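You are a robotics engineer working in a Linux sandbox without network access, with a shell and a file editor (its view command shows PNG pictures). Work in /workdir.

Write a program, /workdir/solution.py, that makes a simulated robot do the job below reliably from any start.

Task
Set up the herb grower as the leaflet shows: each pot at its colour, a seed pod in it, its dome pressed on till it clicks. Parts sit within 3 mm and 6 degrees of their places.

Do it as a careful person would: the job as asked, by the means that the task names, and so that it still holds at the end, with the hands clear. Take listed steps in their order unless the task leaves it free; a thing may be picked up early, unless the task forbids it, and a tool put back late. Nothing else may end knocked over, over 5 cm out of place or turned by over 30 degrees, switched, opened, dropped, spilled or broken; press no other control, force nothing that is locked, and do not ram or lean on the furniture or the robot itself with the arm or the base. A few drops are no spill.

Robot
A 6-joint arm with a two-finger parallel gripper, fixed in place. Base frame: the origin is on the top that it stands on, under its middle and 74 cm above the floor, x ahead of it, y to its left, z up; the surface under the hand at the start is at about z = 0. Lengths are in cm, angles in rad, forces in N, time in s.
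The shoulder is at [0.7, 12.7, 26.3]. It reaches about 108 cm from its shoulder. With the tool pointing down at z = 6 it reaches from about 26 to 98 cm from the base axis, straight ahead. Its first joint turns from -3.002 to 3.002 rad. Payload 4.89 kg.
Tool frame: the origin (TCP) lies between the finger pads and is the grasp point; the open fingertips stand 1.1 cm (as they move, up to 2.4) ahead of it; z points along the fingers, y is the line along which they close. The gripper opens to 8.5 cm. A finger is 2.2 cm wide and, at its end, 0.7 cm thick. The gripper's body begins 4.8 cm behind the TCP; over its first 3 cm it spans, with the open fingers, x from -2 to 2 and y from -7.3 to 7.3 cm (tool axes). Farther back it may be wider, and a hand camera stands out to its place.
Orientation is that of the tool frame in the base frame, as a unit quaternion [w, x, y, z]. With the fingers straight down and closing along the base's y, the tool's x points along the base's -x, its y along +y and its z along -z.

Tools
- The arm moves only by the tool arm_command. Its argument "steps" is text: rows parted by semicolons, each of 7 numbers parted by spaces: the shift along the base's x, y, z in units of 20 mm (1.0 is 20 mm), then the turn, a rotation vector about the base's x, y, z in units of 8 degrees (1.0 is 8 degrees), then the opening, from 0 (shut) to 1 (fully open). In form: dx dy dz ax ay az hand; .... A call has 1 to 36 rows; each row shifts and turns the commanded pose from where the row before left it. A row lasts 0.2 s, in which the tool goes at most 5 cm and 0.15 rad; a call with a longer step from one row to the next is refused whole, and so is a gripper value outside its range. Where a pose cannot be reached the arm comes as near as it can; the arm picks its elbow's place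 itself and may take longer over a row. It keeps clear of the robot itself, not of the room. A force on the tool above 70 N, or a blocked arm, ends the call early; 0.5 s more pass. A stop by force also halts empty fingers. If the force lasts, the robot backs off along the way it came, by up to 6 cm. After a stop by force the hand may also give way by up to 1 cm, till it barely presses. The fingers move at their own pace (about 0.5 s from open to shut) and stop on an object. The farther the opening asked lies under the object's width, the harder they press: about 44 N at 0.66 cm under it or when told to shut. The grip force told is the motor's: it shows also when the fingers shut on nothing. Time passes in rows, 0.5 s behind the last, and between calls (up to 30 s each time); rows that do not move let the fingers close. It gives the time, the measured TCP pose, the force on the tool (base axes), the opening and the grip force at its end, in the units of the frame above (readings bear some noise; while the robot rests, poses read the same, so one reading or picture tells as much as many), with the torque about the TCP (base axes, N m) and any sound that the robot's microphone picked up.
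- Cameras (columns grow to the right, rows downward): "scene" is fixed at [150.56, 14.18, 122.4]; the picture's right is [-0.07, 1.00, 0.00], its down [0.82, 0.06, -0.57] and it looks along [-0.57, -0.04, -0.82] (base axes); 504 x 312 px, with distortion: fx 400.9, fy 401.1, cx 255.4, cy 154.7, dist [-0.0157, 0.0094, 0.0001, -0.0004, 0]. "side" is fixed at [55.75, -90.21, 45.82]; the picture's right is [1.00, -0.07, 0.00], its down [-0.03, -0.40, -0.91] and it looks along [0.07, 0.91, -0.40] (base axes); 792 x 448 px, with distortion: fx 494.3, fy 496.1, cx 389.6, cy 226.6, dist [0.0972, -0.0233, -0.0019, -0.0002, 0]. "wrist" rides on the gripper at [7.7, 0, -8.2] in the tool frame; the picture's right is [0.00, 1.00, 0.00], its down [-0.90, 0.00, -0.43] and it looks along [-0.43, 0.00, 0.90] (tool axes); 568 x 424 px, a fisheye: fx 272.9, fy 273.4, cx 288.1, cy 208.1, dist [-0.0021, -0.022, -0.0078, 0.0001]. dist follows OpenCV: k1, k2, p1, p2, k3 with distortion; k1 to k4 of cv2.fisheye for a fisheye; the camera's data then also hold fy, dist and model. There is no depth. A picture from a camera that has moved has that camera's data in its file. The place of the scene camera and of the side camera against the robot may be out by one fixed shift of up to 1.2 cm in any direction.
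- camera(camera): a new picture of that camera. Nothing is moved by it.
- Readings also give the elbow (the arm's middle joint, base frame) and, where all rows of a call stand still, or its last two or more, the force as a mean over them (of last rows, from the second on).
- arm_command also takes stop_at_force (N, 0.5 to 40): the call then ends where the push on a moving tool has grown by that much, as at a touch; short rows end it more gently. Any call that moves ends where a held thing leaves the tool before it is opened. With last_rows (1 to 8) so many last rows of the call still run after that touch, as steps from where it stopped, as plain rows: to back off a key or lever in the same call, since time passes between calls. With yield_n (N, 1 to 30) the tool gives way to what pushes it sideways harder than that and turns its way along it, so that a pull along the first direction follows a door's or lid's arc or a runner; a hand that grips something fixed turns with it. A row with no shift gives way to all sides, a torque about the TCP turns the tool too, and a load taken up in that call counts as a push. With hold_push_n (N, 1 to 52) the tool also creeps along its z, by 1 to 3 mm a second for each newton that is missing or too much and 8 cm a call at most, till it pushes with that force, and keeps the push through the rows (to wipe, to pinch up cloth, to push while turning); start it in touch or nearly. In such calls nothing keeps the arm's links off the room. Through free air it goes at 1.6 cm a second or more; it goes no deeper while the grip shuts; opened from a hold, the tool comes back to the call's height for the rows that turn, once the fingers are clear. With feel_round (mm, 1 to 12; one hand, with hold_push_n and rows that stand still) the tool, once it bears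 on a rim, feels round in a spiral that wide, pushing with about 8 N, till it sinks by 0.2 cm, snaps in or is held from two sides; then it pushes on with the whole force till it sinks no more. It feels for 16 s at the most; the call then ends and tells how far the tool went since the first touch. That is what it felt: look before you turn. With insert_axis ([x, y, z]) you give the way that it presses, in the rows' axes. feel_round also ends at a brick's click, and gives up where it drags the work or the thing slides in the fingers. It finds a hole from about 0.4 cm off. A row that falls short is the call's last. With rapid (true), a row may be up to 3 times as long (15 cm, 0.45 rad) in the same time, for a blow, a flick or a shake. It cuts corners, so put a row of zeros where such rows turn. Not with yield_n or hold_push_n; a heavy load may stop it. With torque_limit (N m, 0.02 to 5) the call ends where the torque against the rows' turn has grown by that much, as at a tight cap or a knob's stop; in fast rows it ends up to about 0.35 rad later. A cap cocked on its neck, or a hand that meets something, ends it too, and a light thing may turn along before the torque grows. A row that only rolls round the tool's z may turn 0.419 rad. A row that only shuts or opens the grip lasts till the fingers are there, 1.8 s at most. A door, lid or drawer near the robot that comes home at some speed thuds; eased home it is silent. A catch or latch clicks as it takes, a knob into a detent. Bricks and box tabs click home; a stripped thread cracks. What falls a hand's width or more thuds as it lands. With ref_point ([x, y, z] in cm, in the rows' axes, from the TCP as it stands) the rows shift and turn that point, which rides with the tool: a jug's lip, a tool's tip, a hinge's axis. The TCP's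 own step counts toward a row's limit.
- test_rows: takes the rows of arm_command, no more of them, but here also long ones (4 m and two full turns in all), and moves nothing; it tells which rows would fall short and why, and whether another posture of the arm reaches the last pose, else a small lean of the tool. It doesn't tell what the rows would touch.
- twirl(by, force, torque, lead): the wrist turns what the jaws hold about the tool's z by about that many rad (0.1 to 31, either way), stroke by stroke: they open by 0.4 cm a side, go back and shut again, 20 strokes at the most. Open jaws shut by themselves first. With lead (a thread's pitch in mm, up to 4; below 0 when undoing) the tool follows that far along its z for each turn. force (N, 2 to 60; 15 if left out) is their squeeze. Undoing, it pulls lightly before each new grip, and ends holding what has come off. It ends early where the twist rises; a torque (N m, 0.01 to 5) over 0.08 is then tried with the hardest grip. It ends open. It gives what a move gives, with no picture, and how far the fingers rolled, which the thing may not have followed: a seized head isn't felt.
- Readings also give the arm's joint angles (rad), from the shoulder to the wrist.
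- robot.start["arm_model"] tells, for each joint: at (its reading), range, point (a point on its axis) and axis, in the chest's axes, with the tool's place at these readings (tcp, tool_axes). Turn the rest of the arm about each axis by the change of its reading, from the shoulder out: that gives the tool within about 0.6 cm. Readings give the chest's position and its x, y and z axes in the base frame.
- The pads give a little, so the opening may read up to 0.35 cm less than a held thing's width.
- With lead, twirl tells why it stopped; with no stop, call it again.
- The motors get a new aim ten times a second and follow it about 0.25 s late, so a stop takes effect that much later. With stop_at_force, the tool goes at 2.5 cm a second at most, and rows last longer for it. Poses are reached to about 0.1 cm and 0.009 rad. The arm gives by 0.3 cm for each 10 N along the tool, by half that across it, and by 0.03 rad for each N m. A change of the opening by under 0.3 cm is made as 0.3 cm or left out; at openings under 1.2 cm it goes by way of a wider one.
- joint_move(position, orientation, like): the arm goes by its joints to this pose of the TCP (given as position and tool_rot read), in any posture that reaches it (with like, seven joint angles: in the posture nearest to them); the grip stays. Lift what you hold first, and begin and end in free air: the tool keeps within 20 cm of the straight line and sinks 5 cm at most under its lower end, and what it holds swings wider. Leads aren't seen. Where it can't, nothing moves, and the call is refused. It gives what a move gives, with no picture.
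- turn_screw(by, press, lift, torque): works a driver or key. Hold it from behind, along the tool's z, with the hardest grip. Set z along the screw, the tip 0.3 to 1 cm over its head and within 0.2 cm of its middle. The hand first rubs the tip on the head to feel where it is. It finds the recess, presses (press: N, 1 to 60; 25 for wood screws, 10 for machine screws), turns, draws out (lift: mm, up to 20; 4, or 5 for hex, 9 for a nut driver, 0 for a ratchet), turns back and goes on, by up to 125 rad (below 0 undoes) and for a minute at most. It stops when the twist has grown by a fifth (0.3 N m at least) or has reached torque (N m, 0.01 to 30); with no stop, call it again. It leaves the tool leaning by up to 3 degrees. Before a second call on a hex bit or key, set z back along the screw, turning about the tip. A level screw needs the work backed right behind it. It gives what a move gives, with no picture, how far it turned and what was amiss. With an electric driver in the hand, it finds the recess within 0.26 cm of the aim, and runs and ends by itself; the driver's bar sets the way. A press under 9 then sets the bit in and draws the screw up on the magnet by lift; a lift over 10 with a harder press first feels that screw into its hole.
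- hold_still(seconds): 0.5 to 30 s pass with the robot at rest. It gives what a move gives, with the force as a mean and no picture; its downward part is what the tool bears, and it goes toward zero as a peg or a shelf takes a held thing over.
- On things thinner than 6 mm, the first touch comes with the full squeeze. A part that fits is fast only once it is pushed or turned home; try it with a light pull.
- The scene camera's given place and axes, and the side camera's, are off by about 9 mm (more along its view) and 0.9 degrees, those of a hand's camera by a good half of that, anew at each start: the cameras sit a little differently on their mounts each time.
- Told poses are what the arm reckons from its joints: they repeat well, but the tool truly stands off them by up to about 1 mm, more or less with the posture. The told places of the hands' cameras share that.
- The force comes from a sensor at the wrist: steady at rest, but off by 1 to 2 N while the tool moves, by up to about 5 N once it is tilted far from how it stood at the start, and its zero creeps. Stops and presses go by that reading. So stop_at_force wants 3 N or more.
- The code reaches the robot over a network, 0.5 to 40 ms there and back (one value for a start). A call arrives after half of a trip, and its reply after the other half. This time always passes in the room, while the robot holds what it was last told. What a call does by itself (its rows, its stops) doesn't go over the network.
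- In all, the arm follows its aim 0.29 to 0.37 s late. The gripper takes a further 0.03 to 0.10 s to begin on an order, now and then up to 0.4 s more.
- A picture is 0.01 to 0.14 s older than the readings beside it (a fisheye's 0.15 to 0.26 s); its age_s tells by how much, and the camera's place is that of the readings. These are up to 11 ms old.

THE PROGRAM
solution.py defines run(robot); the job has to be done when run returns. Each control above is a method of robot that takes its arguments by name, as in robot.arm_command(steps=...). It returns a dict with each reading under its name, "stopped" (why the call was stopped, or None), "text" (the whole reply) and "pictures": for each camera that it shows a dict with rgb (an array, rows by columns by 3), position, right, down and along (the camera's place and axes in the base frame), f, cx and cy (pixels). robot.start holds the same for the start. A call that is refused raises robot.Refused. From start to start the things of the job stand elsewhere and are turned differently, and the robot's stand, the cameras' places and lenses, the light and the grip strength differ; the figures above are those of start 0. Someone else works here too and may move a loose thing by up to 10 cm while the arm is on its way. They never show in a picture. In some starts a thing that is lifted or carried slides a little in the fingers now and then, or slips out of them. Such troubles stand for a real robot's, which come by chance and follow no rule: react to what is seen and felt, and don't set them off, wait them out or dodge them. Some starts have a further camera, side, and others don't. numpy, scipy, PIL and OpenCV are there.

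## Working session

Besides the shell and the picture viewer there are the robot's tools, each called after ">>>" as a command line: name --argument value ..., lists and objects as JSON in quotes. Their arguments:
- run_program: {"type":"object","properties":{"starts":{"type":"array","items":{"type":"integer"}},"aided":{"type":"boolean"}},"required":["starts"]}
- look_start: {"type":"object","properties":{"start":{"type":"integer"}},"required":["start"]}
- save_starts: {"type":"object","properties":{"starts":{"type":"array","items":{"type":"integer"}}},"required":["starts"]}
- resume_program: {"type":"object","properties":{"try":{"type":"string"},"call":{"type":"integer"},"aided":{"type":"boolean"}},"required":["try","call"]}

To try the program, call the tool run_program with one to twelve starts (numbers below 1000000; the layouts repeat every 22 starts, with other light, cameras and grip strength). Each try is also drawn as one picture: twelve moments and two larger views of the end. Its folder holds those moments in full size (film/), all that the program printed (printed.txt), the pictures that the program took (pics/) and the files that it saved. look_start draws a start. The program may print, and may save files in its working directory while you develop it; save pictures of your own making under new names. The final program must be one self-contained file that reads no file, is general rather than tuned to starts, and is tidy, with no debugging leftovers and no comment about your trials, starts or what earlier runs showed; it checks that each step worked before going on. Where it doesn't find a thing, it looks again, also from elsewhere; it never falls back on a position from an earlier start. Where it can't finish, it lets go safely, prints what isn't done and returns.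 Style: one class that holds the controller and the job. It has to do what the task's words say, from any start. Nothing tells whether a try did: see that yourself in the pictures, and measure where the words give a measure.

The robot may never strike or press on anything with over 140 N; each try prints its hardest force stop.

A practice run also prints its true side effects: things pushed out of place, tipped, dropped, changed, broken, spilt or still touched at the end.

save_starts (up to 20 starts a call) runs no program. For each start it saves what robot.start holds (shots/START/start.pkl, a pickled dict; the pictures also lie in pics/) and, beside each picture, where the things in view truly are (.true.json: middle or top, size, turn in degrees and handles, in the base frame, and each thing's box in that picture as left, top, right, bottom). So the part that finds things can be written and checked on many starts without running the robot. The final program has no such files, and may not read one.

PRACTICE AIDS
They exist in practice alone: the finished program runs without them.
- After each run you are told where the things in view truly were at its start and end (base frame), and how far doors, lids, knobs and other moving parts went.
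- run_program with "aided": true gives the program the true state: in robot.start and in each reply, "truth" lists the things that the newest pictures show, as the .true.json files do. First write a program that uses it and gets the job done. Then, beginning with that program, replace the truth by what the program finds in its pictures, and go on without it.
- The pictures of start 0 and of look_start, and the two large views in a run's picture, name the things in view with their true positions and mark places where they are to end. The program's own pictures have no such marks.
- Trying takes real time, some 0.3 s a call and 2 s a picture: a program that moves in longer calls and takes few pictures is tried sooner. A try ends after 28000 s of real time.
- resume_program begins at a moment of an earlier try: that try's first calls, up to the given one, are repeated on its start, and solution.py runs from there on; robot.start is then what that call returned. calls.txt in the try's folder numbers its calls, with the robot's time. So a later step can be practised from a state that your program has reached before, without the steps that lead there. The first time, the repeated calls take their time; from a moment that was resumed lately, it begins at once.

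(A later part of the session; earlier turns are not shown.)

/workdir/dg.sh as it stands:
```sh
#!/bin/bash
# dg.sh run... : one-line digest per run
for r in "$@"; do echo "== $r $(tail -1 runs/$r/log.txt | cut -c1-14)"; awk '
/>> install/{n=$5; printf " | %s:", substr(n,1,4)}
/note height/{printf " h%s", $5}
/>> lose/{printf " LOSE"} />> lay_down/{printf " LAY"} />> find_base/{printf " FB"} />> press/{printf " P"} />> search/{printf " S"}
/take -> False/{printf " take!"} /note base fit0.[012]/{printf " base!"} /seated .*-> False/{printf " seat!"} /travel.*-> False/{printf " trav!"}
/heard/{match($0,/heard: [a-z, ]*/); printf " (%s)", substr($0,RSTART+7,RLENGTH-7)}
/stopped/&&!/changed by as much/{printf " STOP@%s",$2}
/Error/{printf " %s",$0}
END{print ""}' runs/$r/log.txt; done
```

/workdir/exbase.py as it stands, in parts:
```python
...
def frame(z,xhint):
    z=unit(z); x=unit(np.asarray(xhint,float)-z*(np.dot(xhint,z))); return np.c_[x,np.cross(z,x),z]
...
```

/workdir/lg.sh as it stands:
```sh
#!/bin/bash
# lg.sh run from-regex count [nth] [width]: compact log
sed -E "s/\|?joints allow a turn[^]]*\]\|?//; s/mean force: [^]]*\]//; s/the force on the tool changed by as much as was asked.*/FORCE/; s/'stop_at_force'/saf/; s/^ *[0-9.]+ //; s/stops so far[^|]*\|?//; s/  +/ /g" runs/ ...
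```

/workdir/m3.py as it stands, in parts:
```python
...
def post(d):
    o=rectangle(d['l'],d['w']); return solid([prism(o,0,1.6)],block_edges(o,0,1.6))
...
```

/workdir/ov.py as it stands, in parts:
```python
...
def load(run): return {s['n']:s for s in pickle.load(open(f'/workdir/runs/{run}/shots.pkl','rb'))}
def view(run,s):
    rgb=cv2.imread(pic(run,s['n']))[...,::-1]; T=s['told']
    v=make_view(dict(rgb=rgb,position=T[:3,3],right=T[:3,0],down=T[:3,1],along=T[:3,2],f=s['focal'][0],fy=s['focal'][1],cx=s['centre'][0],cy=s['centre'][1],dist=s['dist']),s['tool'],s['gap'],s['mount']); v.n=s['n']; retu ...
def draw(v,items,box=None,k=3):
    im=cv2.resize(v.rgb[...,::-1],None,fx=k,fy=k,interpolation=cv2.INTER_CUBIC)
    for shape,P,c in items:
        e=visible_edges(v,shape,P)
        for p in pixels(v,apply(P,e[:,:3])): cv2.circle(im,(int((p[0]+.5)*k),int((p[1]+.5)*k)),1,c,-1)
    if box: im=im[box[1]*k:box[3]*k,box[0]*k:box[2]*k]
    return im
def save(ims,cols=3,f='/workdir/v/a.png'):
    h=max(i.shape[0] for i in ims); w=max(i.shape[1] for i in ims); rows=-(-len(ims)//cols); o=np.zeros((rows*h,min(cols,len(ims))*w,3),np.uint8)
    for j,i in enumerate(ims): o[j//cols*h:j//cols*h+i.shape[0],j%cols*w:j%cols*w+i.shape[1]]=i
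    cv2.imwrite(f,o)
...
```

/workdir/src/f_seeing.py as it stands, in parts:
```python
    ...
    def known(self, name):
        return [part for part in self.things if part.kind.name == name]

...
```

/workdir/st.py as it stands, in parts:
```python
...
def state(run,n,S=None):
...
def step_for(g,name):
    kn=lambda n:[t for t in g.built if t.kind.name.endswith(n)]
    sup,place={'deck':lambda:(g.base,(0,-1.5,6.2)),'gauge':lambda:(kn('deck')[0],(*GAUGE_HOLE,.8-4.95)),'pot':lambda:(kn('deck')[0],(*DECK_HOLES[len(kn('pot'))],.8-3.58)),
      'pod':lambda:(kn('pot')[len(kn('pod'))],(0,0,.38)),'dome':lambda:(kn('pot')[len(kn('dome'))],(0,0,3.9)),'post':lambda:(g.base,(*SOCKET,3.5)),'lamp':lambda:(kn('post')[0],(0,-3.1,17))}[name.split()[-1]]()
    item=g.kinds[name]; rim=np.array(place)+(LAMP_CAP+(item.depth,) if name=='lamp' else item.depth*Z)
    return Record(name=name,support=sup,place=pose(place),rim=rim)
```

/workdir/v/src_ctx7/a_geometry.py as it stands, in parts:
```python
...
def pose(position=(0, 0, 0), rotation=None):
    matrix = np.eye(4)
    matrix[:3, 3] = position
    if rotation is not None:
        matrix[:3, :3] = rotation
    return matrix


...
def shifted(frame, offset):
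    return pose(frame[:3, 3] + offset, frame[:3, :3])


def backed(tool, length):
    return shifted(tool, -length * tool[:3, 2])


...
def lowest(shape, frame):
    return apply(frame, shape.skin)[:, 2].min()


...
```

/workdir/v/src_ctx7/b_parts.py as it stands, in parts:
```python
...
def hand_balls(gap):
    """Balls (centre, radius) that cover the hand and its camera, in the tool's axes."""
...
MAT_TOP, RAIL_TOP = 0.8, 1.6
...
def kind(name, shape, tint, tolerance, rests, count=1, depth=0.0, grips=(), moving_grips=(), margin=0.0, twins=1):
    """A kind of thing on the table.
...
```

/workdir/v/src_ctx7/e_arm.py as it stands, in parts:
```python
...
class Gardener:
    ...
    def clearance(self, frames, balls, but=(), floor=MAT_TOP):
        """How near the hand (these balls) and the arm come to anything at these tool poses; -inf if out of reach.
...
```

>>> run_program --starts '[443,448,456,442,445,446,450,451,452,454,455,460]' --aided true

```text
start 443: the program ran to its end; ended at 921 s after 480 calls; force stops 0; side effects: none; picture: runs/025_start443/film.png
truly, at the start (base frame, cm): herb grower base middle [49.7, 2.1, 3.5], turned 148.0 degrees; bamboo deck middle [80.4, 12.8, 2.0], turned 141.0 degrees; water gauge middle [82.3, 36.6, 5.4], turned -129.0 degrees; green net pot middle [41.0, -22.6, 3.4], turned -135.0 degrees; peat seed pod middle [33.9, -25.7, 3.5], turned 77.0 degrees; purple net pot middle [52.9, -37.9, 3.4], turned -140.0 degrees; peat seed pod middle [46.3, -40.0, 3.5], turned -135.0 degrees; yellow net pot middle [35.4, -17.0, 3.4], turned -135.0 degrees; peat seed pod middle [24.4, -21.7, 3.5], turned -22.0 degrees; red net pot middle [47.1, -31.4, 3.4], turned -174.0 degrees; peat seed pod middle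 [40.7, -34.3, 3.5], turned -135.0 degrees; lamp post middle [96.7, 24.9, 2.4], turned 51.0 degrees; grow lamp middle [87.7, 21.8, 3.4], turned -39.0 degrees; seedling dome middle [29.0, -34.6, 2.5], turned -135.0 degrees; seedling dome middle [43.1, -45.8, 2.5], turned -78.0 degrees; seedling dome middle [23.3, -29.0, 2.5], turned -135.0 degrees
truly, at the end (base frame, cm): herb grower base middle [49.7, 2.1, 3.5], turned 148.0 degrees; bamboo deck middle [50.5, 3.4, 6.6], turned 148.0 degrees; water gauge middle [40.6, 10.6, 6.6], turned -162.0 degrees; green net pot middle [58.9, -2.7, 6.0], turned -77.0 degrees; peat seed pod middle [48.7, 3.4, 6.5], turned 118.0 degrees; purple net pot middle [53.9, 0.5, 6.0], turned -108.0 degrees; peat seed pod middle [54.0, 0.5, 6.5], turned -70.0 degrees; yellow net pot middle [48.8, 3.5, 6.0], turned -138.0 degrees; peat seed pod middle [43.5, 6.6, 6.5], turned 28.0 degrees; red net pot middle [43.6, 6.7, 6.0], turned -151.0 degrees; peat seed pod middle [58.9, -2.7, 6.5], turned -92.0 degrees; lamp post middle [47.4, -1.6, 13.5], turned 148.0 degrees; grow lamp middle [49.1, 1.2, 22.2], turned 148.0 degrees; seedling dome middle [53.9, 0.5, 9.0], turned -17.0 degrees; seedling dome middle [58.9, -2.7, 9.0], turned -6.0 degrees; seedling dome middle [43.6, 6.7, 9.0], turned -122.0 degrees
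The herb grower is set up.

start 448: the program ran to its end; ended at 1109 s after 575 calls; force stops 0; side effects: none; picture: runs/025_start448/film.png
truly, at the start (base frame, cm): herb grower base middle [49.7, 2.5, 3.5], turned -51.0 degrees; bamboo deck middle [83.3, 13.4, 2.0], turned 140.0 degrees; water gauge middle [85.6, 37.1, 5.4], turned -130.0 degrees; green net pot middle [42.6, -20.3, 3.4], turned 76.0 degrees; peat seed pod middle [38.5, -25.1, 3.5], turned -135.0 degrees; purple net pot middle [59.3, -28.1, 3.4], turned -25.0 degrees; peat seed pod middle [52.3, -39.2, 3.5], turned -111.0 degrees; yellow net pot middle [38.9, -13.4, 3.4], turned -135.0 degrees; peat seed pod middle [20.2, -14.1, 2.7], turned -58.0 degrees; red net pot middle [51.7, -22.7, 3.4], turned 22.0 degrees; peat seed pod middle [47.7, -29.8, 3.5], turned -46.0 degrees; lamp post middle [99.8, 25.2, 2.4], turned 50.0 degrees; grow lamp middle [90.7, 22.2, 3.4], turned -40.0 degrees; seedling dome middle [32.5, -31.1, 2.5], turned -135.0 degrees; seedling dome middle [44.6, -43.7, 2.5], turned -78.0 degrees; seedling dome middle [26.8, -22.4, 2.5], turned -145.0 degrees
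truly, at the end (base frame, cm): herb grower base middle [49.7, 2.5, 3.5], turned -51.0 degrees; bamboo deck middle [48.5, 1.5, 6.6], turned -51.0 degrees; water gauge middle [55.7, -8.4, 6.6], turned -151.0 degrees; green net pot middle [42.3, 10.2, 6.0], turned 141.0 degrees; peat seed pod middle [46.1, 5.3, 6.5], turned -82.0 degrees; purple net pot middle [46.2, 5.4, 6.0], turned -16.0 degrees; peat seed pod middle [42.2, 10.2, 6.5], turned -52.0 degrees; yellow net pot middle [50.1, 0.8, 6.0], turned -156.0 degrees; peat seed pod middle [50.2, 0.7, 6.5], turned -37.0 degrees; red net pot middle [53.8, -3.8, 6.0], turned 45.0 degrees; peat seed pod middle [53.7, -3.7, 6.5], turned 114.0 degrees; lamp post middle [53.1, 5.3, 13.5], turned -141.0 degrees; grow lamp middle [50.5, 3.3, 22.2], turned -51.0 degrees; seedling dome middle [46.2, 5.4, 9.0], turned -51.0 degrees; seedling dome middle [50.1, 0.8, 9.0], turned -77.0 degrees; seedling dome middle [53.8, -3.8, 9.0], turned -117.0 degrees
The herb grower is set up.

start 456: the program ran to its end; ended at 985 s after 525 calls; force stops 0; side effects: none; picture: runs/025_start456/film.png
truly, at the start (base frame, cm): herb grower base middle [48.9, 3.2, 3.5], turned -30.0 degrees; bamboo deck middle [74.6, 11.2, 2.0], turned 129.0 degrees; water gauge middle [81.4, 34.1, 5.4], turned -141.0 degrees; green net pot middle [40.5, -21.7, 3.4], turned -133.0 degrees; peat seed pod middle [34.2, -30.0, 3.5], turned -95.0 degrees; purple net pot middle [53.2, -29.6, 3.4], turned -144.0 degrees; peat seed pod middle [48.9, -46.8, 2.7], turned 159.0 degrees; yellow net pot middle [35.5, -12.1, 3.4], turned 8.0 degrees; peat seed pod middle [25.9, -19.9, 3.5], turned 27.0 degrees; red net pot middle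 [47.1, -25.8, 3.4], turned 135.0 degrees; peat seed pod middle [41.0, -36.9, 3.5], turned 145.0 degrees; lamp post middle [93.1, 19.7, 2.4], turned 39.0 degrees; grow lamp middle [83.6, 18.5, 3.4], turned -51.0 degrees; seedling dome middle [28.7, -34.0, 2.5], turned -133.0 degrees; seedling dome middle [39.2, -49.4, 2.5], turned -178.0 degrees; seedling dome middle [22.9, -28.5, 2.5], turned -133.0 degrees
truly, at the end (base frame, cm): herb grower base middle [48.9, 3.2, 3.5], turned -30.0 degrees; bamboo deck middle [48.1, 1.9, 6.6], turned -30.0 degrees; water gauge middle [58.3, -4.9, 6.6], turned -152.0 degrees; green net pot middle [39.3, 7.7, 6.0], turned -90.0 degrees; peat seed pod middle [39.2, 7.7, 6.5], turned -26.0 degrees; purple net pot middle [44.6, 4.9, 6.0], turned -112.0 degrees; peat seed pod middle [49.6, 1.8, 6.5], turned -151.0 degrees; yellow net pot middle [49.7, 1.8, 6.0], turned 38.0 degrees; peat seed pod middle [54.9, -1.2, 6.5], turned 60.0 degrees; red net pot middle [55.0, -1.1, 6.0], turned 165.0 degrees; peat seed pod middle [44.6, 5.0, 6.5], turned -151.0 degrees; lamp post middle [51.1, 7.0, 13.5], turned 60.0 degrees; grow lamp middle [49.5, 4.1, 22.2], turned -30.0 degrees; seedling dome middle [39.3, 7.7, 9.0], turned -88.0 degrees; seedling dome middle [44.6, 4.9, 9.0], turned -134.0 degrees; seedling dome middle [55.0, -1.1, 9.0], turned -74.0 degrees
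The herb grower is set up.

start 442: the program ran to its end; ended at 1001 s after 547 calls; force stops 0; side effects: none; picture: runs/025_start442/film.png
truly, at the start (base frame, cm): herb grower base middle [48.8, 2.1, 3.5], turned 45.0 degrees; bamboo deck middle [79.1, 14.1, 2.0], turned 136.0 degrees; water gauge middle [83.0, 37.7, 5.4], turned -134.0 degrees; green net pot middle [40.2, -20.4, 3.4], turned -125.0 degrees; peat seed pod middle [35.5, -26.7, 3.5], turned 65.0 degrees; purple net pot middle [62.5, -17.6, 2.6], turned -116.0 degrees; peat seed pod middle [51.1, -40.4, 3.5], turned -44.0 degrees; yellow net pot middle [36.1, -14.1, 3.4], turned -172.0 degrees; peat seed pod middle [28.9, -20.7, 3.5], turned 61.0 degrees; red net pot middle [44.6, -29.9, 3.4], turned 130.0 degrees; peat seed pod middle [39.6, -34.4, 3.5], turned -135.0 degrees; lamp post middle [96.3, 24.9, 2.4], turned 46.0 degrees; grow lamp middle [87.1, 22.4, 3.4], turned -44.0 degrees; seedling dome middle [27.9, -34.6, 2.5], turned -135.0 degrees; seedling dome middle [41.8, -44.9, 2.5], turned 98.0 degrees; seedling dome middle [22.3, -28.9, 2.5], turned -135.0 degrees
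truly, at the end (base frame, cm): herb grower base middle [48.8, 2.1, 3.5], turned 45.0 degrees; bamboo deck middle [49.9, 1.2, 6.6], turned 45.0 degrees; water gauge middle [59.2, 9.2, 6.6], turned -164.0 degrees; green net pot middle [42.0, -5.6, 6.0], turned -111.0 degrees; peat seed pod middle [50.5, 2.8, 6.5], turned 124.0 degrees; purple net pot middle [46.2, -1.4, 6.0], turned -85.0 degrees; peat seed pod middle [42.1, -5.5, 6.5], turned -9.0 degrees; yellow net pot middle [50.4, 2.7, 6.0], turned -129.0 degrees; peat seed pod middle [54.5, 7.0, 6.5], turned 106.0 degrees; red net pot middle [54.6, 7.0, 6.0], turned -157.0 degrees; peat seed pod middle [46.1, -1.4, 6.5], turned -90.0 degrees; lamp post middle [45.7, 5.2, 13.5], turned 45.0 degrees; grow lamp middle [48.0, 2.9, 22.2], turned 45.0 degrees; seedling dome middle [46.2, -1.4, 9.0], turned -92.0 degrees; seedling dome middle [50.4, 2.7, 9.0], turned 142.0 degrees; seedling dome middle [54.6, 7.0, 9.0], turned -105.0 degrees
The herb grower is set up.

start 445: the program ran to its end; ended at 993 s after 530 calls; force stops 0; side effects: none; picture: runs/025_start445/film.png
truly, at the start (base frame, cm): herb grower base middle [53.3, 4.8, 3.5], turned 41.0 degrees; bamboo deck middle [84.5, 13.6, 2.0], turned 150.0 degrees; water gauge middle [82.6, 37.4, 5.4], turned -120.0 degrees; green net pot middle [44.6, -19.1, 3.4], turned -135.0 degrees; peat seed pod middle [35.4, -24.5, 3.5], turned -37.0 degrees; purple net pot middle [56.5, -18.3, 2.6], turned 139.0 degrees; peat seed pod middle [51.9, -33.1, 3.5], turned -134.0 degrees; yellow net pot middle [40.1, -10.4, 3.4], turned 156.0 degrees; peat seed pod middle [24.9, -9.9, 2.7], turned -159.0 degrees; red net pot middle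 [50.2, -24.7, 3.4], turned -135.0 degrees; peat seed pod middle [44.2, -30.8, 3.5], turned -135.0 degrees; lamp post middle [98.6, 28.2, 2.4], turned 60.0 degrees; grow lamp middle [90.2, 23.6, 3.4], turned -30.0 degrees; seedling dome middle [31.3, -32.3, 2.5], turned 69.0 degrees; seedling dome middle [49.9, -44.8, 2.2], turned 62.0 degrees; seedling dome middle [26.0, -26.2, 2.5], turned -64.0 degrees
truly, at the end (base frame, cm): herb grower base middle [53.3, 4.8, 3.5], turned 41.0 degrees; bamboo deck middle [54.3, 3.6, 6.6], turned 41.0 degrees; water gauge middle [64.1, 11.0, 6.6], turned -139.0 degrees; green net pot middle [45.9, -2.7, 6.0], turned -109.0 degrees; peat seed pod middle [54.9, 5.3, 6.5], turned 15.0 degrees; purple net pot middle [50.5, 1.2, 6.0], turned 133.0 degrees; peat seed pod middle [45.8, -2.8, 6.5], turned -107.0 degrees; yellow net pot middle [54.9, 5.2, 6.0], turned 151.0 degrees; peat seed pod middle [59.5, 9.0, 6.5], turned -138.0 degrees; red net pot middle [59.4, 9.1, 6.0], turned -94.0 degrees; peat seed pod middle [50.6, 1.2, 6.5], turned -92.0 degrees; lamp post middle [50.4, 8.0, 13.5], turned 41.0 degrees; grow lamp middle [52.6, 5.6, 22.2], turned 41.0 degrees; seedling dome middle [54.9, 5.2, 9.0], turned -145.0 degrees; seedling dome middle [50.5, 1.2, 9.0], turned 73.0 degrees; seedling dome middle [59.4, 9.1, 9.0], turned -23.0 degrees
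The herb grower is set up.

start 446: the program ran to its end; ended at 922 s after 491 calls; force stops 0; side effects: none; picture: runs/025_start446/film.png
truly, at the start (base frame, cm): herb grower base middle [58.0, 8.3, 3.5], turned 43.0 degrees; bamboo deck middle [81.9, 19.7, 2.0], turned 133.0 degrees; water gauge middle [87.1, 43.0, 5.4], turned -137.0 degrees; green net pot middle [48.1, -15.5, 3.4], turned -135.0 degrees; peat seed pod middle [42.1, -21.6, 3.5], turned -135.0 degrees; purple net pot middle [62.2, -15.2, 2.6], turned 114.0 degrees; peat seed pod middle [56.5, -39.3, 2.7], turned -44.0 degrees; yellow net pot middle [42.0, -10.9, 3.4], turned -34.0 degrees; peat seed pod middle [36.4, -15.9, 3.5], turned -135.0 degrees; red net pot middle [55.9, -22.5, 3.4], turned 134.0 degrees; peat seed pod middle [44.1, -27.3, 3.5], turned 145.0 degrees; lamp post middle [99.7, 29.5, 2.4], turned 43.0 degrees; grow lamp middle [90.3, 27.6, 3.4], turned -47.0 degrees; seedling dome middle [36.1, -27.6, 2.5], turned -135.0 degrees; seedling dome middle [48.9, -36.2, 2.5], turned 59.0 degrees; seedling dome middle [31.3, -19.2, 2.5], turned -42.0 degrees
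truly, at the end (base frame, cm): herb grower base middle [58.0, 8.3, 3.5], turned 43.0 degrees; bamboo deck middle [59.1, 7.3, 6.6], turned 43.0 degrees; water gauge middle [68.5, 15.1, 6.6], turned -154.0 degrees; green net pot middle [50.9, 0.7, 6.0], turned -122.0 degrees; peat seed pod middle [50.9, 0.9, 6.5], turned -105.0 degrees; purple net pot middle [55.3, 4.8, 6.0], turned 62.0 degrees; peat seed pod middle [59.6, 8.8, 6.5], turned 14.0 degrees; yellow net pot middle [59.6, 8.9, 6.0], turned 27.0 degrees; peat seed pod middle [63.9, 13.0, 6.5], turned -93.0 degrees; red net pot middle [64.0, 13.1, 6.0], turned 163.0 degrees; peat seed pod middle [55.4, 4.8, 6.5], turned -171.0 degrees; lamp post middle [55.0, 11.5, 13.5], turned 43.0 degrees; grow lamp middle [57.2, 9.1, 22.2], turned 43.0 degrees; seedling dome middle [50.9, 0.7, 9.0], turned -61.0 degrees; seedling dome middle [59.6, 8.9, 9.0], turned 148.0 degrees; seedling dome middle [64.0, 13.1, 9.0], turned 31.0 degrees
The herb grower is set up.

start 450: the program ran to its end; ended at 1007 s after 527 calls; force stops 0; side effects: none; picture: runs/025_start450/film.png
truly, at the start (base frame, cm): herb grower base middle [52.3, 5.7, 3.5], turned 45.0 degrees; bamboo deck middle [86.8, 15.2, 2.0], turned 140.0 degrees; water gauge middle [89.3, 39.0, 5.4], turned -130.0 degrees; green net pot middle [45.7, -18.8, 3.4], turned 142.0 degrees; peat seed pod middle [36.9, -27.9, 3.5], turned 92.0 degrees; purple net pot middle [61.0, -22.2, 2.6], turned -96.0 degrees; peat seed pod middle [50.1, -38.3, 3.5], turned -176.0 degrees; yellow net pot middle [38.8, -14.1, 3.4], turned -140.0 degrees; peat seed pod middle [32.3, -16.0, 3.5], turned -1.0 degrees; red net pot middle [52.3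, -29.7, 3.4], turned 40.0 degrees; peat seed pod middle [44.8, -30.1, 3.5], turned 32.0 degrees; lamp post middle [103.4, 27.0, 2.4], turned 50.0 degrees; grow lamp middle [94.3, 24.0, 3.4], turned -40.0 degrees; seedling dome middle [31.0, -31.2, 2.5], turned -140.0 degrees; seedling dome middle [47.7, -45.7, 2.2], turned 34.0 degrees; seedling dome middle [25.8, -25.1, 2.5], turned -140.0 degrees
truly, at the end (base frame, cm): herb grower base middle [52.3, 5.7, 3.5], turned 45.0 degrees; bamboo deck middle [53.3, 4.6, 6.6], turned 45.0 degrees; water gauge middle [62.5, 12.6, 6.6], turned -144.0 degrees; green net pot middle [45.4, -2.2, 6.0], turned -155.0 degrees; peat seed pod middle [49.8, 2.0, 6.5], turned 145.0 degrees; purple net pot middle [49.7, 2.0, 6.0], turned -79.0 degrees; peat seed pod middle [45.4, -2.3, 6.5], turned -143.0 degrees; yellow net pot middle [53.9, 6.2, 6.0], turned -155.0 degrees; peat seed pod middle [58.0, 10.3, 6.5], turned 45.0 degrees; red net pot middle [58.1, 10.5, 6.0], turned 98.0 degrees; peat seed pod middle [54.0, 6.2, 6.5], turned 79.0 degrees; lamp post middle [49.2, 8.8, 13.5], turned 45.0 degrees; grow lamp middle [51.5, 6.4, 22.2], turned 45.0 degrees; seedling dome middle [53.9, 6.2, 9.0], turned -125.0 degrees; seedling dome middle [49.7, 2.0, 9.0], turned 65.0 degrees; seedling dome middle [58.1, 10.5, 9.0], turned -94.0 degrees
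The herb grower is set up.

start 451: the program ran to its end; ended at 935 s after 503 calls; force stops 0; side effects: none; picture: runs/025_start451/film.png
truly, at the start (base frame, cm): herb grower base middle [48.8, 2.1, 3.5], turned 45.0 degrees; bamboo deck middle [82.6, 10.0, 2.0], turned 140.0 degrees; water gauge middle [85.0, 33.7, 5.4], turned -130.0 degrees; green net pot middle [39.6, -22.2, 3.4], turned -132.0 degrees; peat seed pod middle [34.0, -28.6, 3.5], turned -132.0 degrees; purple net pot middle [56.0, -34.1, 3.4], turned 35.0 degrees; peat seed pod middle [48.7, -38.8, 3.5], turned 15.0 degrees; yellow net pot middle [37.0, -14.7, 3.4], turned 59.0 degrees; peat seed pod middle [25.8, -21.4, 3.5], turned -112.0 degrees; red net pot middle [45.6, -27.6, 3.4], turned -132.0 degrees; peat seed pod middle [42.3, -35.1, 3.5], turned 96.0 degrees; lamp post middle [99.2, 21.8, 2.4], turned 50.0 degrees; grow lamp middle [90.1, 18.8, 3.4], turned -40.0 degrees; seedling dome middle [28.3, -34.9, 2.5], turned -132.0 degrees; seedling dome middle [34.0, -57.4, 1.7], turned -133.0 degrees; seedling dome middle [22.3, -29.6, 2.5], turned -132.0 degrees
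truly, at the end (base frame, cm): herb grower base middle [48.8, 2.1, 3.5], turned 45.0 degrees; bamboo deck middle [49.8, 1.0, 6.6], turned 45.0 degrees; water gauge middle [59.0, 9.1, 6.6], turned -130.0 degrees; green net pot middle [41.8, -5.8, 6.0], turned -102.0 degrees; peat seed pod middle [41.9, -5.7, 6.5], turned -88.0 degrees; purple net pot middle [46.1, -1.6, 6.0], turned 97.0 degrees; peat seed pod middle [50.3, 2.7, 6.5], turned 75.0 degrees; yellow net pot middle [50.3, 2.7, 6.0], turned 49.0 degrees; peat seed pod middle [54.5, 6.8, 6.5], turned -62.0 degrees; red net pot middle [54.5, 6.9, 6.0], turned -86.0 degrees; peat seed pod middle [46.1, -1.7, 6.5], turned 146.0 degrees; lamp post middle [45.7, 5.2, 13.5], turned 45.0 degrees; grow lamp middle [47.9, 2.9, 22.2], turned 45.0 degrees; seedling dome middle [41.8, -5.8, 9.0], turned -42.0 degrees; seedling dome middle [46.1, -1.6, 9.0], turned -104.0 degrees; seedling dome middle [54.5, 6.9, 9.0], turned -54.0 degrees
The herb grower is set up.

start 452: the program ran to its end; ended at 1134 s after 589 calls; force stops 0; side effects: none; picture: runs/025_start452/film.png
truly, at the start (base frame, cm): herb grower base middle [49.0, -0.1, 3.5], turned 42.0 degrees; bamboo deck middle [79.6, 11.4, 2.0], turned 133.0 degrees; water gauge middle [84.8, 34.7, 5.4], turned -137.0 degrees; green net pot middle [40.3, -23.8, 3.4], turned 27.0 degrees; peat seed pod middle [36.3, -30.8, 3.5], turned 87.0 degrees; purple net pot middle [62.4, -23.5, 2.6], turned 95.0 degrees; peat seed pod middle [46.3, -39.9, 3.5], turned -135.0 degrees; yellow net pot middle [35.4, -17.0, 3.4], turned -135.0 degrees; peat seed pod middle [27.0, -21.5, 3.5], turned -175.0 degrees; red net pot middle [49.1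, -31.2, 3.4], turned -41.0 degrees; peat seed pod middle [40.7, -34.3, 3.5], turned -135.0 degrees; lamp post middle [97.4, 21.2, 2.4], turned 43.0 degrees; grow lamp middle [88.0, 19.3, 3.4], turned -47.0 degrees; seedling dome middle [29.0, -34.6, 2.5], turned -135.0 degrees; seedling dome middle [45.5, -50.3, 2.1], turned 85.0 degrees; seedling dome middle [23.3, -29.0, 2.5], turned -135.0 degrees
truly, at the end (base frame, cm): herb grower base middle [49.0, -0.1, 3.5], turned 42.0 degrees; bamboo deck middle [50.0, -1.2, 6.6], turned 43.0 degrees; water gauge middle [59.6, 6.5, 6.6], turned -154.0 degrees; green net pot middle [41.7, -7.7, 6.0], turned 38.0 degrees; peat seed pod middle [41.7, -7.8, 6.5], turned 133.0 degrees; purple net pot middle [46.1, -3.7, 6.0], turned 107.0 degrees; peat seed pod middle [54.8, 4.7, 6.5], turned -14.0 degrees; yellow net pot middle [50.5, 0.6, 6.0], turned -138.0 degrees; peat seed pod middle [50.4, 0.7, 6.5], turned -122.0 degrees; red net pot middle [54.9, 4.6, 6.0], turned 0.0 degrees; peat seed pod middle [46.0, -3.8, 6.5], turned -90.0 degrees; lamp post middle [46.0, 3.2, 13.5], turned 42.0 degrees; grow lamp middle [48.3, 0.8, 22.2], turned 42.0 degrees; seedling dome middle [50.5, 0.6, 9.0], turned -107.0 degrees; seedling dome middle [46.1, -3.7, 9.0], turned 112.0 degrees; seedling dome middle [54.9, 4.6, 9.0], turned -62.0 degrees
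The herb grower is set up.

start 454: the program ran to its end; ended at 1721 s after 997 calls; force stops 0; side effects: none; picture: runs/025_start454/film.png
truly, at the start (base frame, cm): herb grower base middle [47.9, -1.9, 3.5], turned 40.0 degrees; bamboo deck middle [77.9, 9.3, 2.0], turned 130.0 degrees; water gauge middle [84.4, 32.2, 5.4], turned -140.0 degrees; green net pot middle [36.0, -27.2, 3.4], turned -133.0 degrees; peat seed pod middle [29.0, -30.6, 3.5], turned -155.0 degrees; purple net pot middle [49.5, -35.7, 3.4], turned -13.0 degrees; peat seed pod middle [45.4, -42.1, 3.5], turned 7.0 degrees; yellow net pot middle [32.0, -15.2, 3.4], turned -174.0 degrees; peat seed pod middle [22.1, -23.1, 3.5], turned 74.0 degrees; red net pot middle [42.3, -31.8, 3.4], turned -139.0 degrees; peat seed pod middle [34.5, -34.8, 3.5], turned 146.0 degrees; lamp post middle [96.2, 18.0, 2.4], turned 40.0 degrees; grow lamp middle [86.8, 16.7, 3.4], turned -50.0 degrees; seedling dome middle [24.2, -37.0, 2.5], turned -139.0 degrees; seedling dome middle [38.5, -48.9, 2.5], turned -107.0 degrees; seedling dome middle [16.3, -27.4, 2.5], turned 169.0 degrees
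truly, at the end (base frame, cm): herb grower base middle [47.9, -1.9, 3.5], turned 40.0 degrees; bamboo deck middle [48.9, -3.1, 6.6], turned 40.0 degrees; water gauge middle [58.8, 4.1, 6.6], turned -162.0 degrees; green net pot middle [40.3, -9.2, 6.0], turned -124.0 degrees; peat seed pod middle [40.2, -9.2, 6.5], turned -105.0 degrees; purple net pot middle [45.0, -5.3, 6.0], turned 28.0 degrees; peat seed pod middle [44.9, -5.5, 6.5], turned 42.0 degrees; yellow net pot middle [49.5, -1.6, 6.0], turned -105.0 degrees; peat seed pod middle [54.0, 2.3, 6.5], turned 113.0 degrees; red net pot middle [54.1, 2.3, 6.0], turned -82.0 degrees; peat seed pod middle [49.5, -1.7, 6.5], turned -154.0 degrees; lamp post middle [45.0, 1.4, 13.5], turned 40.0 degrees; grow lamp middle [47.2, -1.1, 22.2], turned 40.0 degrees; seedling dome middle [49.5, -1.6, 9.0], turned -144.0 degrees; seedling dome middle [40.3, -9.2, 9.0], turned -36.0 degrees; seedling dome middle [54.1, 2.3, 9.0], turned -151.0 degrees
The herb grower is set up.

start 455: the program ran to its end; ended at 974 s after 516 calls; force stops 0; side effects: none; picture: runs/025_start455/film.png
truly, at the start (base frame, cm): herb grower base middle [54.1, 4.8, 3.5], turned 41.0 degrees; bamboo deck middle [82.4, 14.2, 2.0], turned 131.0 degrees; water gauge middle [88.4, 37.3, 5.4], turned -139.0 degrees; green net pot middle [44.6, -19.1, 3.4], turned -135.0 degrees; peat seed pod middle [35.4, -25.0, 3.5], turned -58.0 degrees; purple net pot middle [53.9, -17.0, 2.6], turned -27.0 degrees; peat seed pod middle [59.0, -38.8, 2.7], turned -94.0 degrees; yellow net pot middle [38.9, -13.4, 3.4], turned -135.0 degrees; peat seed pod middle [32.9, -19.4, 3.5], turned -135.0 degrees; red net pot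 middle [50.2, -24.7, 3.4], turned -135.0 degrees; peat seed pod middle [42.9, -33.9, 3.5], turned 11.0 degrees; lamp post middle [100.5, 23.3, 2.4], turned 41.0 degrees; grow lamp middle [91.1, 21.8, 3.4], turned -49.0 degrees; seedling dome middle [32.5, -31.1, 2.5], turned -135.0 degrees; seedling dome middle [42.9, -45.7, 2.5], turned 75.0 degrees; seedling dome middle [26.9, -25.5, 2.5], turned -135.0 degrees
truly, at the end (base frame, cm): herb grower base middle [54.1, 4.8, 3.5], turned 41.0 degrees; bamboo deck middle [55.0, 3.6, 6.6], turned 41.0 degrees; water gauge middle [64.8, 11.0, 6.6], turned -158.0 degrees; green net pot middle [46.6, -2.9, 6.0], turned -109.0 degrees; peat seed pod middle [55.6, 5.1, 6.5], turned 0.0 degrees; purple net pot middle [51.2, 1.2, 6.0], turned -17.0 degrees; peat seed pod middle [46.5, -3.0, 6.5], turned -65.0 degrees; yellow net pot middle [55.6, 5.1, 6.0], turned -92.0 degrees; peat seed pod middle [60.0, 9.1, 6.5], turned -80.0 degrees; red net pot middle [60.1, 9.1, 6.0], turned -109.0 degrees; peat seed pod middle [51.2, 1.2, 6.5], turned 59.0 degrees; lamp post middle [51.1, 8.1, 13.5], turned 41.0 degrees; grow lamp middle [53.3, 5.6, 22.2], turned 41.0 degrees; seedling dome middle [55.6, 5.1, 9.0], turned -64.0 degrees; seedling dome middle [51.2, 1.2, 9.0], turned 116.0 degrees; seedling dome middle [60.1, 9.1, 9.0], turned -94.0 degrees
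The herb grower is set up.

start 460: the program ran to its end; ended at 986 s after 517 calls; force stops 0; side effects: none; picture: runs/025_start460/film.png
truly, at the start (base frame, cm): herb grower base middle [55.3, 8.7, 3.5], turned 44.0 degrees; bamboo deck middle [87.0, 19.0, 2.0], turned 143.0 degrees; water gauge middle [88.0, 42.8, 5.4], turned -127.0 degrees; green net pot middle [48.1, -15.5, 3.4], turned -135.0 degrees; peat seed pod middle [42.1, -21.6, 3.5], turned -135.0 degrees; purple net pot middle [59.4, -29.4, 3.4], turned -173.0 degrees; peat seed pod middle [53.6, -34.5, 3.5], turned 156.0 degrees; yellow net pot middle [42.9, -6.5, 3.4], turned -145.0 degrees; peat seed pod middle [36.4, -15.9, 3.5], turned -135.0 degrees; red net pot middle [53.7, -21.2, 3.4], turned -135.0 degrees; peat seed pod middle [47.7, -27.2, 3.5], turned -135.0 degrees; lamp post middle [102.8, 31.7, 2.4], turned 53.0 degrees; grow lamp middle [93.9, 28.2, 3.4], turned -37.0 degrees; seedling dome middle [36.1, -27.6, 2.5], turned -135.0 degrees; seedling dome middle [33.7, -41.1, 1.7], turned 33.0 degrees; seedling dome middle [30.4, -21.9, 2.5], turned -135.0 degrees
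truly, at the end (base frame, cm): herb grower base middle [55.3, 8.7, 3.5], turned 44.0 degrees; bamboo deck middle [56.3, 7.6, 6.6], turned 44.0 degrees; water gauge middle [65.8, 15.5, 6.6], turned -159.0 degrees; green net pot middle [48.2, 0.8, 6.0], turned -121.0 degrees; peat seed pod middle [48.1, 0.8, 6.5], turned -92.0 degrees; purple net pot middle [52.6, 5.0, 6.0], turned -159.0 degrees; peat seed pod middle [61.2, 13.2, 6.5], turned -95.0 degrees; yellow net pot middle [56.9, 9.1, 6.0], turned -157.0 degrees; peat seed pod middle [56.9, 9.1, 6.5], turned -83.0 degrees; red net pot middle [61.1, 13.3, 6.0], turned -109.0 degrees; peat seed pod middle [52.6, 4.9, 6.5], turned -97.0 degrees; lamp post middle [52.1, 11.7, 13.5], turned 44.0 degrees; grow lamp middle [54.3, 9.3, 22.2], turned 44.0 degrees; seedling dome middle [56.9, 9.1, 9.0], turned -121.0 degrees; seedling dome middle [48.2, 0.8, 9.0], turned 61.0 degrees; seedling dome middle [61.1, 13.3, 9.0], turned -76.0 degrees
The herb grower is set up.
```

```bash
cd /workdir; ./dg.sh $(ls runs | grep '^025_') | cut -c1-700
```

```text
== 025_start442 1000.6 c547   
 | deck: h0.04 | gaug: h-0.06 | gree: h0.38 | purp: h0.42 | yell: h0.45 | red: h0.43 | pod: h1.32 | pod: h1.38 | pod: h1.25 | pod: h1.19 | dome: h0.12 P (snap) | dome: LOSE S take! h1.00 h0.42 P (snap) | dome: h0.12 P (snap) | dome: h0.12 P (snap) | post: LAY LOSE S h0.12 | lamp: h0.04
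== 025_start443  921.3 c480   
 | deck: h-0.00 | gaug: h-0.05 | gree: h0.44 | purp: h0.36 | yell: h0.33 | red: h0.37 | pod: h1.34 | pod: h1.34 | pod: h1.31 | pod: h1.35 | dome: h0.10 P (snap) | dome: h0.10 P (snap) | dome: h0.12 P (snap) | dome: h0.12 P (snap) | post: LAY LOSE S h0.12 | lamp: h-0.00
== 025_start445  993.0 c530   
 | deck: h0.00 | gaug: h-0.04 | gree: h0.39 | purp: h0.26 | yell: h0.45 | red: h0.34 | pod: h1.23 | pod: LOSE S take! h1.31 | pod: h1.26 | pod: h1.31 | dome: h1.31 h1.27 h0.13 P (snap) | dome: h0.18 P (snap) | dome: h0.14 P (snap) | dome: h0.11 P (snap) | post: LAY LOSE S h0.10 | lamp: h0.01
== 025_start446  921.8 c491   
 | deck: h0.04 | gaug: h-0.03 | gree: h0.35 | purp: h0.47 | yell: h0.46 | red: h0.36 | pod: h1.31 | pod: h1.33 | pod: h1.33 | pod: h1.27 | dome: h0.14 P (snap) | dome: h0.09 P (snap) | dome: h0.13 P (snap) | dome: h0.14 P (snap) | post: LAY LOSE S h0.19 | lamp: h0.12
== 025_start448 1108.5 c575   
 | deck: h0.03 | gaug: h-0.06 | gree: h0.43 | purp: h0.33 | yell: h0.41 | red: h0.43 | pod: STOP@c196 trav! LOSE S h1.26 | pod: h1.28 | pod: h1.33 | pod: h2.15 | dome: h0.08 P (snap) | dome: h0.12 P (snap) | dome: h0.11 P (snap) | dome: h0.14 P (snap) | post: LAY LOSE S (thud) STOP@c489 trav! LOSE S h3.37 h3.61 h0.02 | lamp: h0.13
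== 025_start450 1007.4 c527   
 | deck: h-0.00 | gaug: h-0.06 | gree: LOSE S take! h0.38 | purp: h0.45 | yell: h0.44 | red: h0.44 | pod: h1.25 | pod: h1.33 | pod: h1.25 | pod: h1.32 | dome: h0.13 P (snap) | dome: h0.22 P (snap) | dome: h0.09 P (snap) | dome: h0.14 P (snap) | post: LAY LOSE S h3.45 h3.47 h0.12 | lamp: h0.10
== 025_start451  935.4 c503   
 | deck: h0.00 | gaug: h0.01 | gree: h0.32 | purp: h0.50 | yell: h0.53 | red: h0.40 | pod: h1.25 | pod: h1.31 | pod: h1.22 | pod: h1.40 | dome: h0.12 P (snap) | dome: h0.14 P (snap) | dome: h0.11 P (snap) | dome: h0.14 P (snap) | post: LAY LOSE S h3.76 h0.06 | lamp: h0.04
== 025_start452 1134.0 c589   
 | deck: STOP@c49 take! LOSE S h0.05 | gaug: h-0.02 | gree: h0.48 | purp: h0.40 | yell: h0.43 | red: h0.45 | pod: h1.25 | pod: h1.29 | pod: STOP@c263 trav! LOSE S h1.28 | pod: h2.20 | dome: h0.12 P (snap) | dome: h0.12 P (snap) | dome: STOP@c406 take! LOSE S h0.86 h0.46 h0.46 P (snap) | dome: h0.12 P (snap) | post: LAY LOSE S h0.02 | lamp: h-0.00
== 025_start454 1720.8 c997   
 | deck: h0.78 h0.03 | gaug: h-0.04 | gree: h0.33 | purp: h0.46 | yell: h0.45 | red: h0.35 | pod: h1.28 | pod: h1.22 | pod: h1.28 | pod: h1.30 | dome: h0.15 P (snap) | dome: h0.13 P (snap) | dome: h0.13 P (snap) | dome: h0.13 P (snap) | post: LAY LOSE S LAY LOSE S h3.77 h3.50 h3.51 h3.50 h3.51 h3.50 h3.51 h3.49 h3.51 h3.51 h3.51 h3.51 h3.51 h3.45 h3.54 h3.53 h3.46 FB h3.53 h3.50 h3.50 h3.50 h3.51 h3.49 h3.50 h3.53 h3.45 h3.55 h3.48 h3.51 h3.52 h3.50 h3.50 h3.49 h3.52 LAY LOSE S LAY LOSE S h3.76 h3.48 h3.50 h3.53 h3.52 h3.45 h3.57 h3.49 h3.47 h3.55 h3.46 h3.51 h3.52 h3.45 h3.57 h3.48 h3.49 FB h1.70 h3.45 h-0.02 | lamp: h0.02
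== 025_start455  973.5 c516   
 | deck: h0.01 | gaug: h-0.00 | gree: h0.39 | purp: h0.36 | yell: h0.32 | red: h0.40 | pod: h1.31 | pod: h1.29 | pod: h1.27 | pod: h1.27 | dome: h0.09 P (snap) | dome: LOSE S take! h0.09 P (snap) | dome: h0.12 P (snap) | dome: h0.13 P (snap) | post: LAY LOSE S h0.03 | lamp: h-0.04
== 025_start456  984.5 c525   
 | deck: h0.04 | gaug: h-0.00 | gree: h0.40 | purp: h0.49 | yell: h0.44 | red: h0.37 | pod: h1.30 | pod: h1.27 | pod: STOP@c243 trav! LOSE S h1.31 | pod: h1.24 | dome: h0.12 P (snap) | dome: h0.19 P (snap) | dome: h0.08 P (snap) | dome: h0.12 P (snap) | post: LAY LOSE S h3.60 h0.01 | lamp: h0.03
== 025_start460  985.6 c517   
 | deck: h-0.02 | gaug: h-0.02 | gree: h0.34 | purp: h0.46 | yell: h0.40 | red: h0.46 | pod: STOP@c192 trav! LOSE S h1.25 | pod: h1.31 | pod: h1.33 | pod: h2.21 | dome: h0.12 P (snap) | dome: h0.12 P (snap) | dome: h0.12 P (snap) | dome: h0.13 P (snap) | post: LAY LOSE S h0.04 | lamp: h-0.03
```

```bash
cd /workdir && ls -l --time-style=full-iso runs/025_*/log.txt runs/025_*/film.png | awk '{print $7,$9}' | sort | cut -c1-8,19-; uptime; ./lg.sh 025_start454 '>> install.*post' 400 1 210 | grep -v '^c[0-9]* \. ' | head -60
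```

```text
00:00:00 runs/025_start442/film.png
00:00:00 runs/025_start443/film.png
00:00:00 runs/025_start445/film.png
00:00:00 runs/025_start446/film.png
00:00:00 runs/025_start448/film.png
00:00:00 runs/025_start450/film.png
00:00:00 runs/025_start451/film.png
00:00:00 runs/025_start452/film.png
00:00:00 runs/025_start454/film.png
00:00:00 runs/025_start455/film.png
00:00:00 runs/025_start456/film.png
00:00:00 runs/025_start460/film.png
10:25:31 runs/025_start451/log.txt
10:25:36 runs/025_start446/log.txt
10:26:47 runs/025_start443/log.txt
10:27:06 runs/025_start442/log.txt
10:27:06 runs/025_start445/log.txt
10:27:26 runs/025_start455/log.txt
10:27:27 runs/025_start460/log.txt
10:27:47 runs/025_start456/log.txt
10:28:09 runs/025_start450/log.txt
10:29:38 runs/025_start452/log.txt
10:30:12 runs/025_start448/log.txt
10:44:41 runs/025_start454/log.txt
 13:12:25 up 1 day,  3:40,  0 users,  load average: 0.00, 0.00, 0.00
c409 >> install post base<47.97 -1.90 0.00 tilt0.0 yaw40.2> (0.00,4.60,3.50)
c409 >> take plan(post<89.86 25.70 2.38 tilt90.8 yaw55.5> c-2.41 lean-110 <95.76 18.54 4.31 tilt160.6 yaw129.0>)
c412 track post<89.91 25.74 2.40 tilt90.1 yaw77.9> (pic85) -> True TRUE[96.2, 18.0, 2.4] y40.0 t90 err[0.10 0.05 -0.01]
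c415 track post<89.95 25.73 2.39 tilt90.1 yaw124.6> (pic85,pic86) -> True TRUE[96.2, 18.0, 2.4] y40.0 t90 err[0.13 0.02 -0.02]
c418 >> lay_down (R,R,R,R,..6)
c422 >> lose post<63.73 10.31 0.81 tilt90.2 yaw78.0>
c422 >> search post [70.80 3.24 0.78]
c440 note rough post<78.00 -3.75 0.83 tilt90.2 yaw44.1> 0.78
c440 note close post<78.01 -3.71 0.81 tilt90.4 yaw43.5> 0.72 (0.72,0.69,0.31)
c440 track post<78.01 -3.71 0.81 tilt90.4 yaw43.5> (pic90,pic91,pic92) -> True TRUE[70.8, 3.2, 0.8] y45.0 t90 err[0.16 0.18 -0.06]
c440 spot post (pic87,pic88,pic89) -> True 
c440 search -> None 
c440 lose -> None 
c440 lay_down -> None 
c440 >> take plan(post<63.91 10.47 0.68 tilt89.6 yaw43.5> c-1.57 lean-90 <70.97 3.40 2.57 tilt179.3 yaw134.8>)
c443 track post<63.81 10.29 0.80 tilt90.2 yaw91.3> (pic93) -> True TRUE[70.8, 3.2, 0.8] y45.0 t90 err[0.10 0.04 -0.05]
c446 track post<63.81 10.28 0.79 tilt90.3 yaw133.5> (pic93,pic94) -> True TRUE[70.8, 3.2, 0.8] y45.0 t90 err[0.11 0.04 -0.05]
c449 >> lay_down (R,R,R,R,..5)
c453 >> lose post<59.24 -7.25 0.82 tilt90.3 yaw-161.5>
c453 >> search post [69.24 -7.21 0.76]
c471 note rough post<79.22 -7.09 0.71 tilt90.0 yaw-74.8> 0.73
c471 note close post<79.21 -7.13 0.70 tilt90.0 yaw-89.1> 0.76 (0.76,0.63,0.12)
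c471 track post<79.20 -7.12 0.77 tilt90.3 yaw-20.1> (pic98,pic99,pic100) -> True TRUE[69.2, -7.2, 0.8] y90.0 t90 err[0.00 0.05 -0.08]
c471 spot post (pic95,pic96,pic97) -> True 
c471 search -> None 
c471 lose -> None 
c471 lay_down -> None 
c471 >> take plan(post<59.20 -7.18 0.68 tilt89.7 yaw-20.1> c0.64 lean-45 <71.02 -7.14 2.57 tilt135.3 yaw-179.9>)
c474 track post<59.24 -7.21 0.79 tilt90.1 yaw-179.2> (pic101) -> True TRUE[69.2, -7.2, 0.8] y90.0 t90 err[0.04 0.05 -0.02]
c477 track post<59.37 -7.21 0.79 tilt90.2 yaw-179.5> (pic101,pic102) -> True TRUE[69.2, -7.2, 0.8] y90.0 t90 err[0.17 0.06 -0.04]
c484 note held fit0.69<45.81 0.90 12.18 tilt5.8 yaw-50.1> <45.02 1.61 12.04 tilt0.2 yaw-50.0>
c484 track_held pic103 (0,0.40,0.80,1.30,..7) -> None TRUE[45.0, 1.7, 21.8] y40.0 t0 err[0.13 -0.06 0.33] in_hand<6.29 0.15 10.27 tilt140.6 yaw-179.8>
c484 note base fit0.78<47.91 -1.81 0.00 tilt0.0 yaw40.3>
c484 note seat fit0.81<47.91 -1.80 -0.00 tilt0.0 yaw40.3>
c487 note held fit0.60<45.00 1.75 7.72 tilt0.1 yaw-49.5> <44.99 1.75 7.72 tilt0.2 yaw-49.5>
c487 track_held pic104 (0,0.40,0.80,1.30,..7) -> None TRUE[44.8, 1.8, 17.5] y40.0 t6 err[0.19 -0.07 0.22] in_hand<6.28 0.15 10.27 tilt140.7 yaw-179.8>
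c487 note base fit0.70<47.93 -1.78 0.00 tilt0.0 yaw40.2>
c487 note seat fit0.67<47.95 -1.77 -0.00 tilt0.0 yaw40.2>
c491 note height 3.77 [0.00 0.00 0.00]
c494 note held fit0.62<44.95 1.83 7.58 tilt0.1 yaw-49.7> <44.97 1.83 7.58 tilt0.1 yaw-49.6>
c494 track_held pic105 (0) -> None TRUE[44.8, 1.9, 17.6] y41.0 t6 err[0.16 -0.09 -0.02] in_hand<6.46 0.14 10.47 tilt140.6 yaw-179.8>
c494 note base fit0.70<47.93 -1.80 0.00 tilt0.0 yaw40.3>
c494 note seat fit0.68<47.94 -1.77 -0.00 tilt0.0 yaw40.3>
c496 note height 3.50 [0.00 0.00 0.00]
c499 note held fit0.61<44.93 1.73 7.57 tilt0.1 yaw-50.1> <44.93 1.73 7.57 tilt0.1 yaw-50.1>
c499 track_held pic106 (0) -> None TRUE[44.8, 1.8, 17.6] y40.0 t6 err[0.16 -0.07 -0.03] in_hand<6.45 0.14 10.47 tilt140.6 yaw-179.8>
c499 note base fit0.75<47.92 -1.80 0.00 tilt0.0 yaw40.2>
c499 note seat fit0.71<47.93 -1.79 -0.00 tilt0.0 yaw40.2>
c501 note height 3.51 [0.00 0.00 0.00]
c504 note held fit0.60<44.95 1.71 7.58 tilt0.1 yaw-49.6> <44.96 1.72 7.57 tilt0.1 yaw-49.6>
c504 track_held pic107 (0) -> None TRUE[44.8, 1.8, 17.6] y41.0 t6 err[0.18 -0.09 -0.02] in_hand<6.45 0.13 10.47 tilt140.6 yaw-179.7>
c504 note base fit0.71<47.94 -1.81 0.00 tilt0.0 yaw40.3>
c504 note seat fit0.69<47.94 -1.80 -0.00 tilt0.0 yaw40.3>
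c508 note height 3.50 [0.06 0.00 0.00]
c511 note held fit0.61<45.09 1.71 7.58 tilt0.2 yaw-49.7> <45.07 1.70 7.58 tilt0.2 yaw-49.7>
c511 track_held pic108 (0) -> None TRUE[44.9, 1.7, 17.6] y41.0 t6 err[0.15 -0.00 -0.02] in_hand<6.44 0.14 10.47 tilt140.6 yaw-179.7>
c511 note base fit0.70<47.94 -1.82 0.00 tilt0.0 yaw40.2>
c511 note seat fit0.64<47.94 -1.81 -0.00 tilt0.0 yaw40.2>
c514 note height 3.51 [-0.06 0.06 0.00]
c517 note held fit0.60<44.96 1.79 7.58 tilt0.2 yaw-49.7> <44.95 1.79 7.58 tilt0.2 yaw-49.7>
```

```bash
cd /workdir && cat > t50.py <<'E'
from st import *
run='025_start454'; S=load(run)
g=state(run,93,S); post=g.known('post')[0]; step=step_for(g,'post')
print(post.pose.round(3))
def why(frame):
    out=[]
    floor=np.clip(lowest(post.shape,frame),0,MAT_TOP)
    for hold in post.kind.grips:
        for tw in post.kind.twins:
            tool=frame@tw@hold.pose
            if tool[2,2]>-.25: continue
            path=[tool,backed(tool,2),backed(tool,7),shifted(tool,3*Z)]
            out.append([float(round(x,2)) for x in (tool[2,2],abs(tool[2,1]),*[g.clearance([p],hand_balls(hold.opening),[post],floor) for p in path],g.clearance([tool],hand_balls(hold.width),[post],floor))])
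    return round(floor,2),out
print(why(post.pose))
ims=[]
for n in (103,104):
    s=S[n]; v=view(run,s); nx=S[n+1]
    ims.append(draw(v,[(K['post'].shape,s['tool']@s['held'][1],(0,0,255))],(200,90,380,424),2))
    ims.append(draw(v,[(K['post'].shape,s['tool']@nx['held'][1],(0,255,0))],(200,90,380,424),2))
save(ims,4)
E
python3 t50.py
```

```text
[[ 2.0700e-01  6.7800e-01  7.0500e-01  6.3909e+01]
 [ 1.9600e-01  6.7700e-01 -7.0900e-01  1.0470e+01]
 [-9.5800e-01  2.8500e-01  7.0000e-03  6.7600e-01]
 [ 0.0000e+00  0.0000e+00  0.0000e+00  1.0000e+00]]
(np.float64(0.0), [[-0.68, 0.29, -0.35, 1.01, 4.42, 2.65, -0.17], [-0.76, 0.29, -0.26, 1.26, 5.0, 2.74, -0.08]])
```

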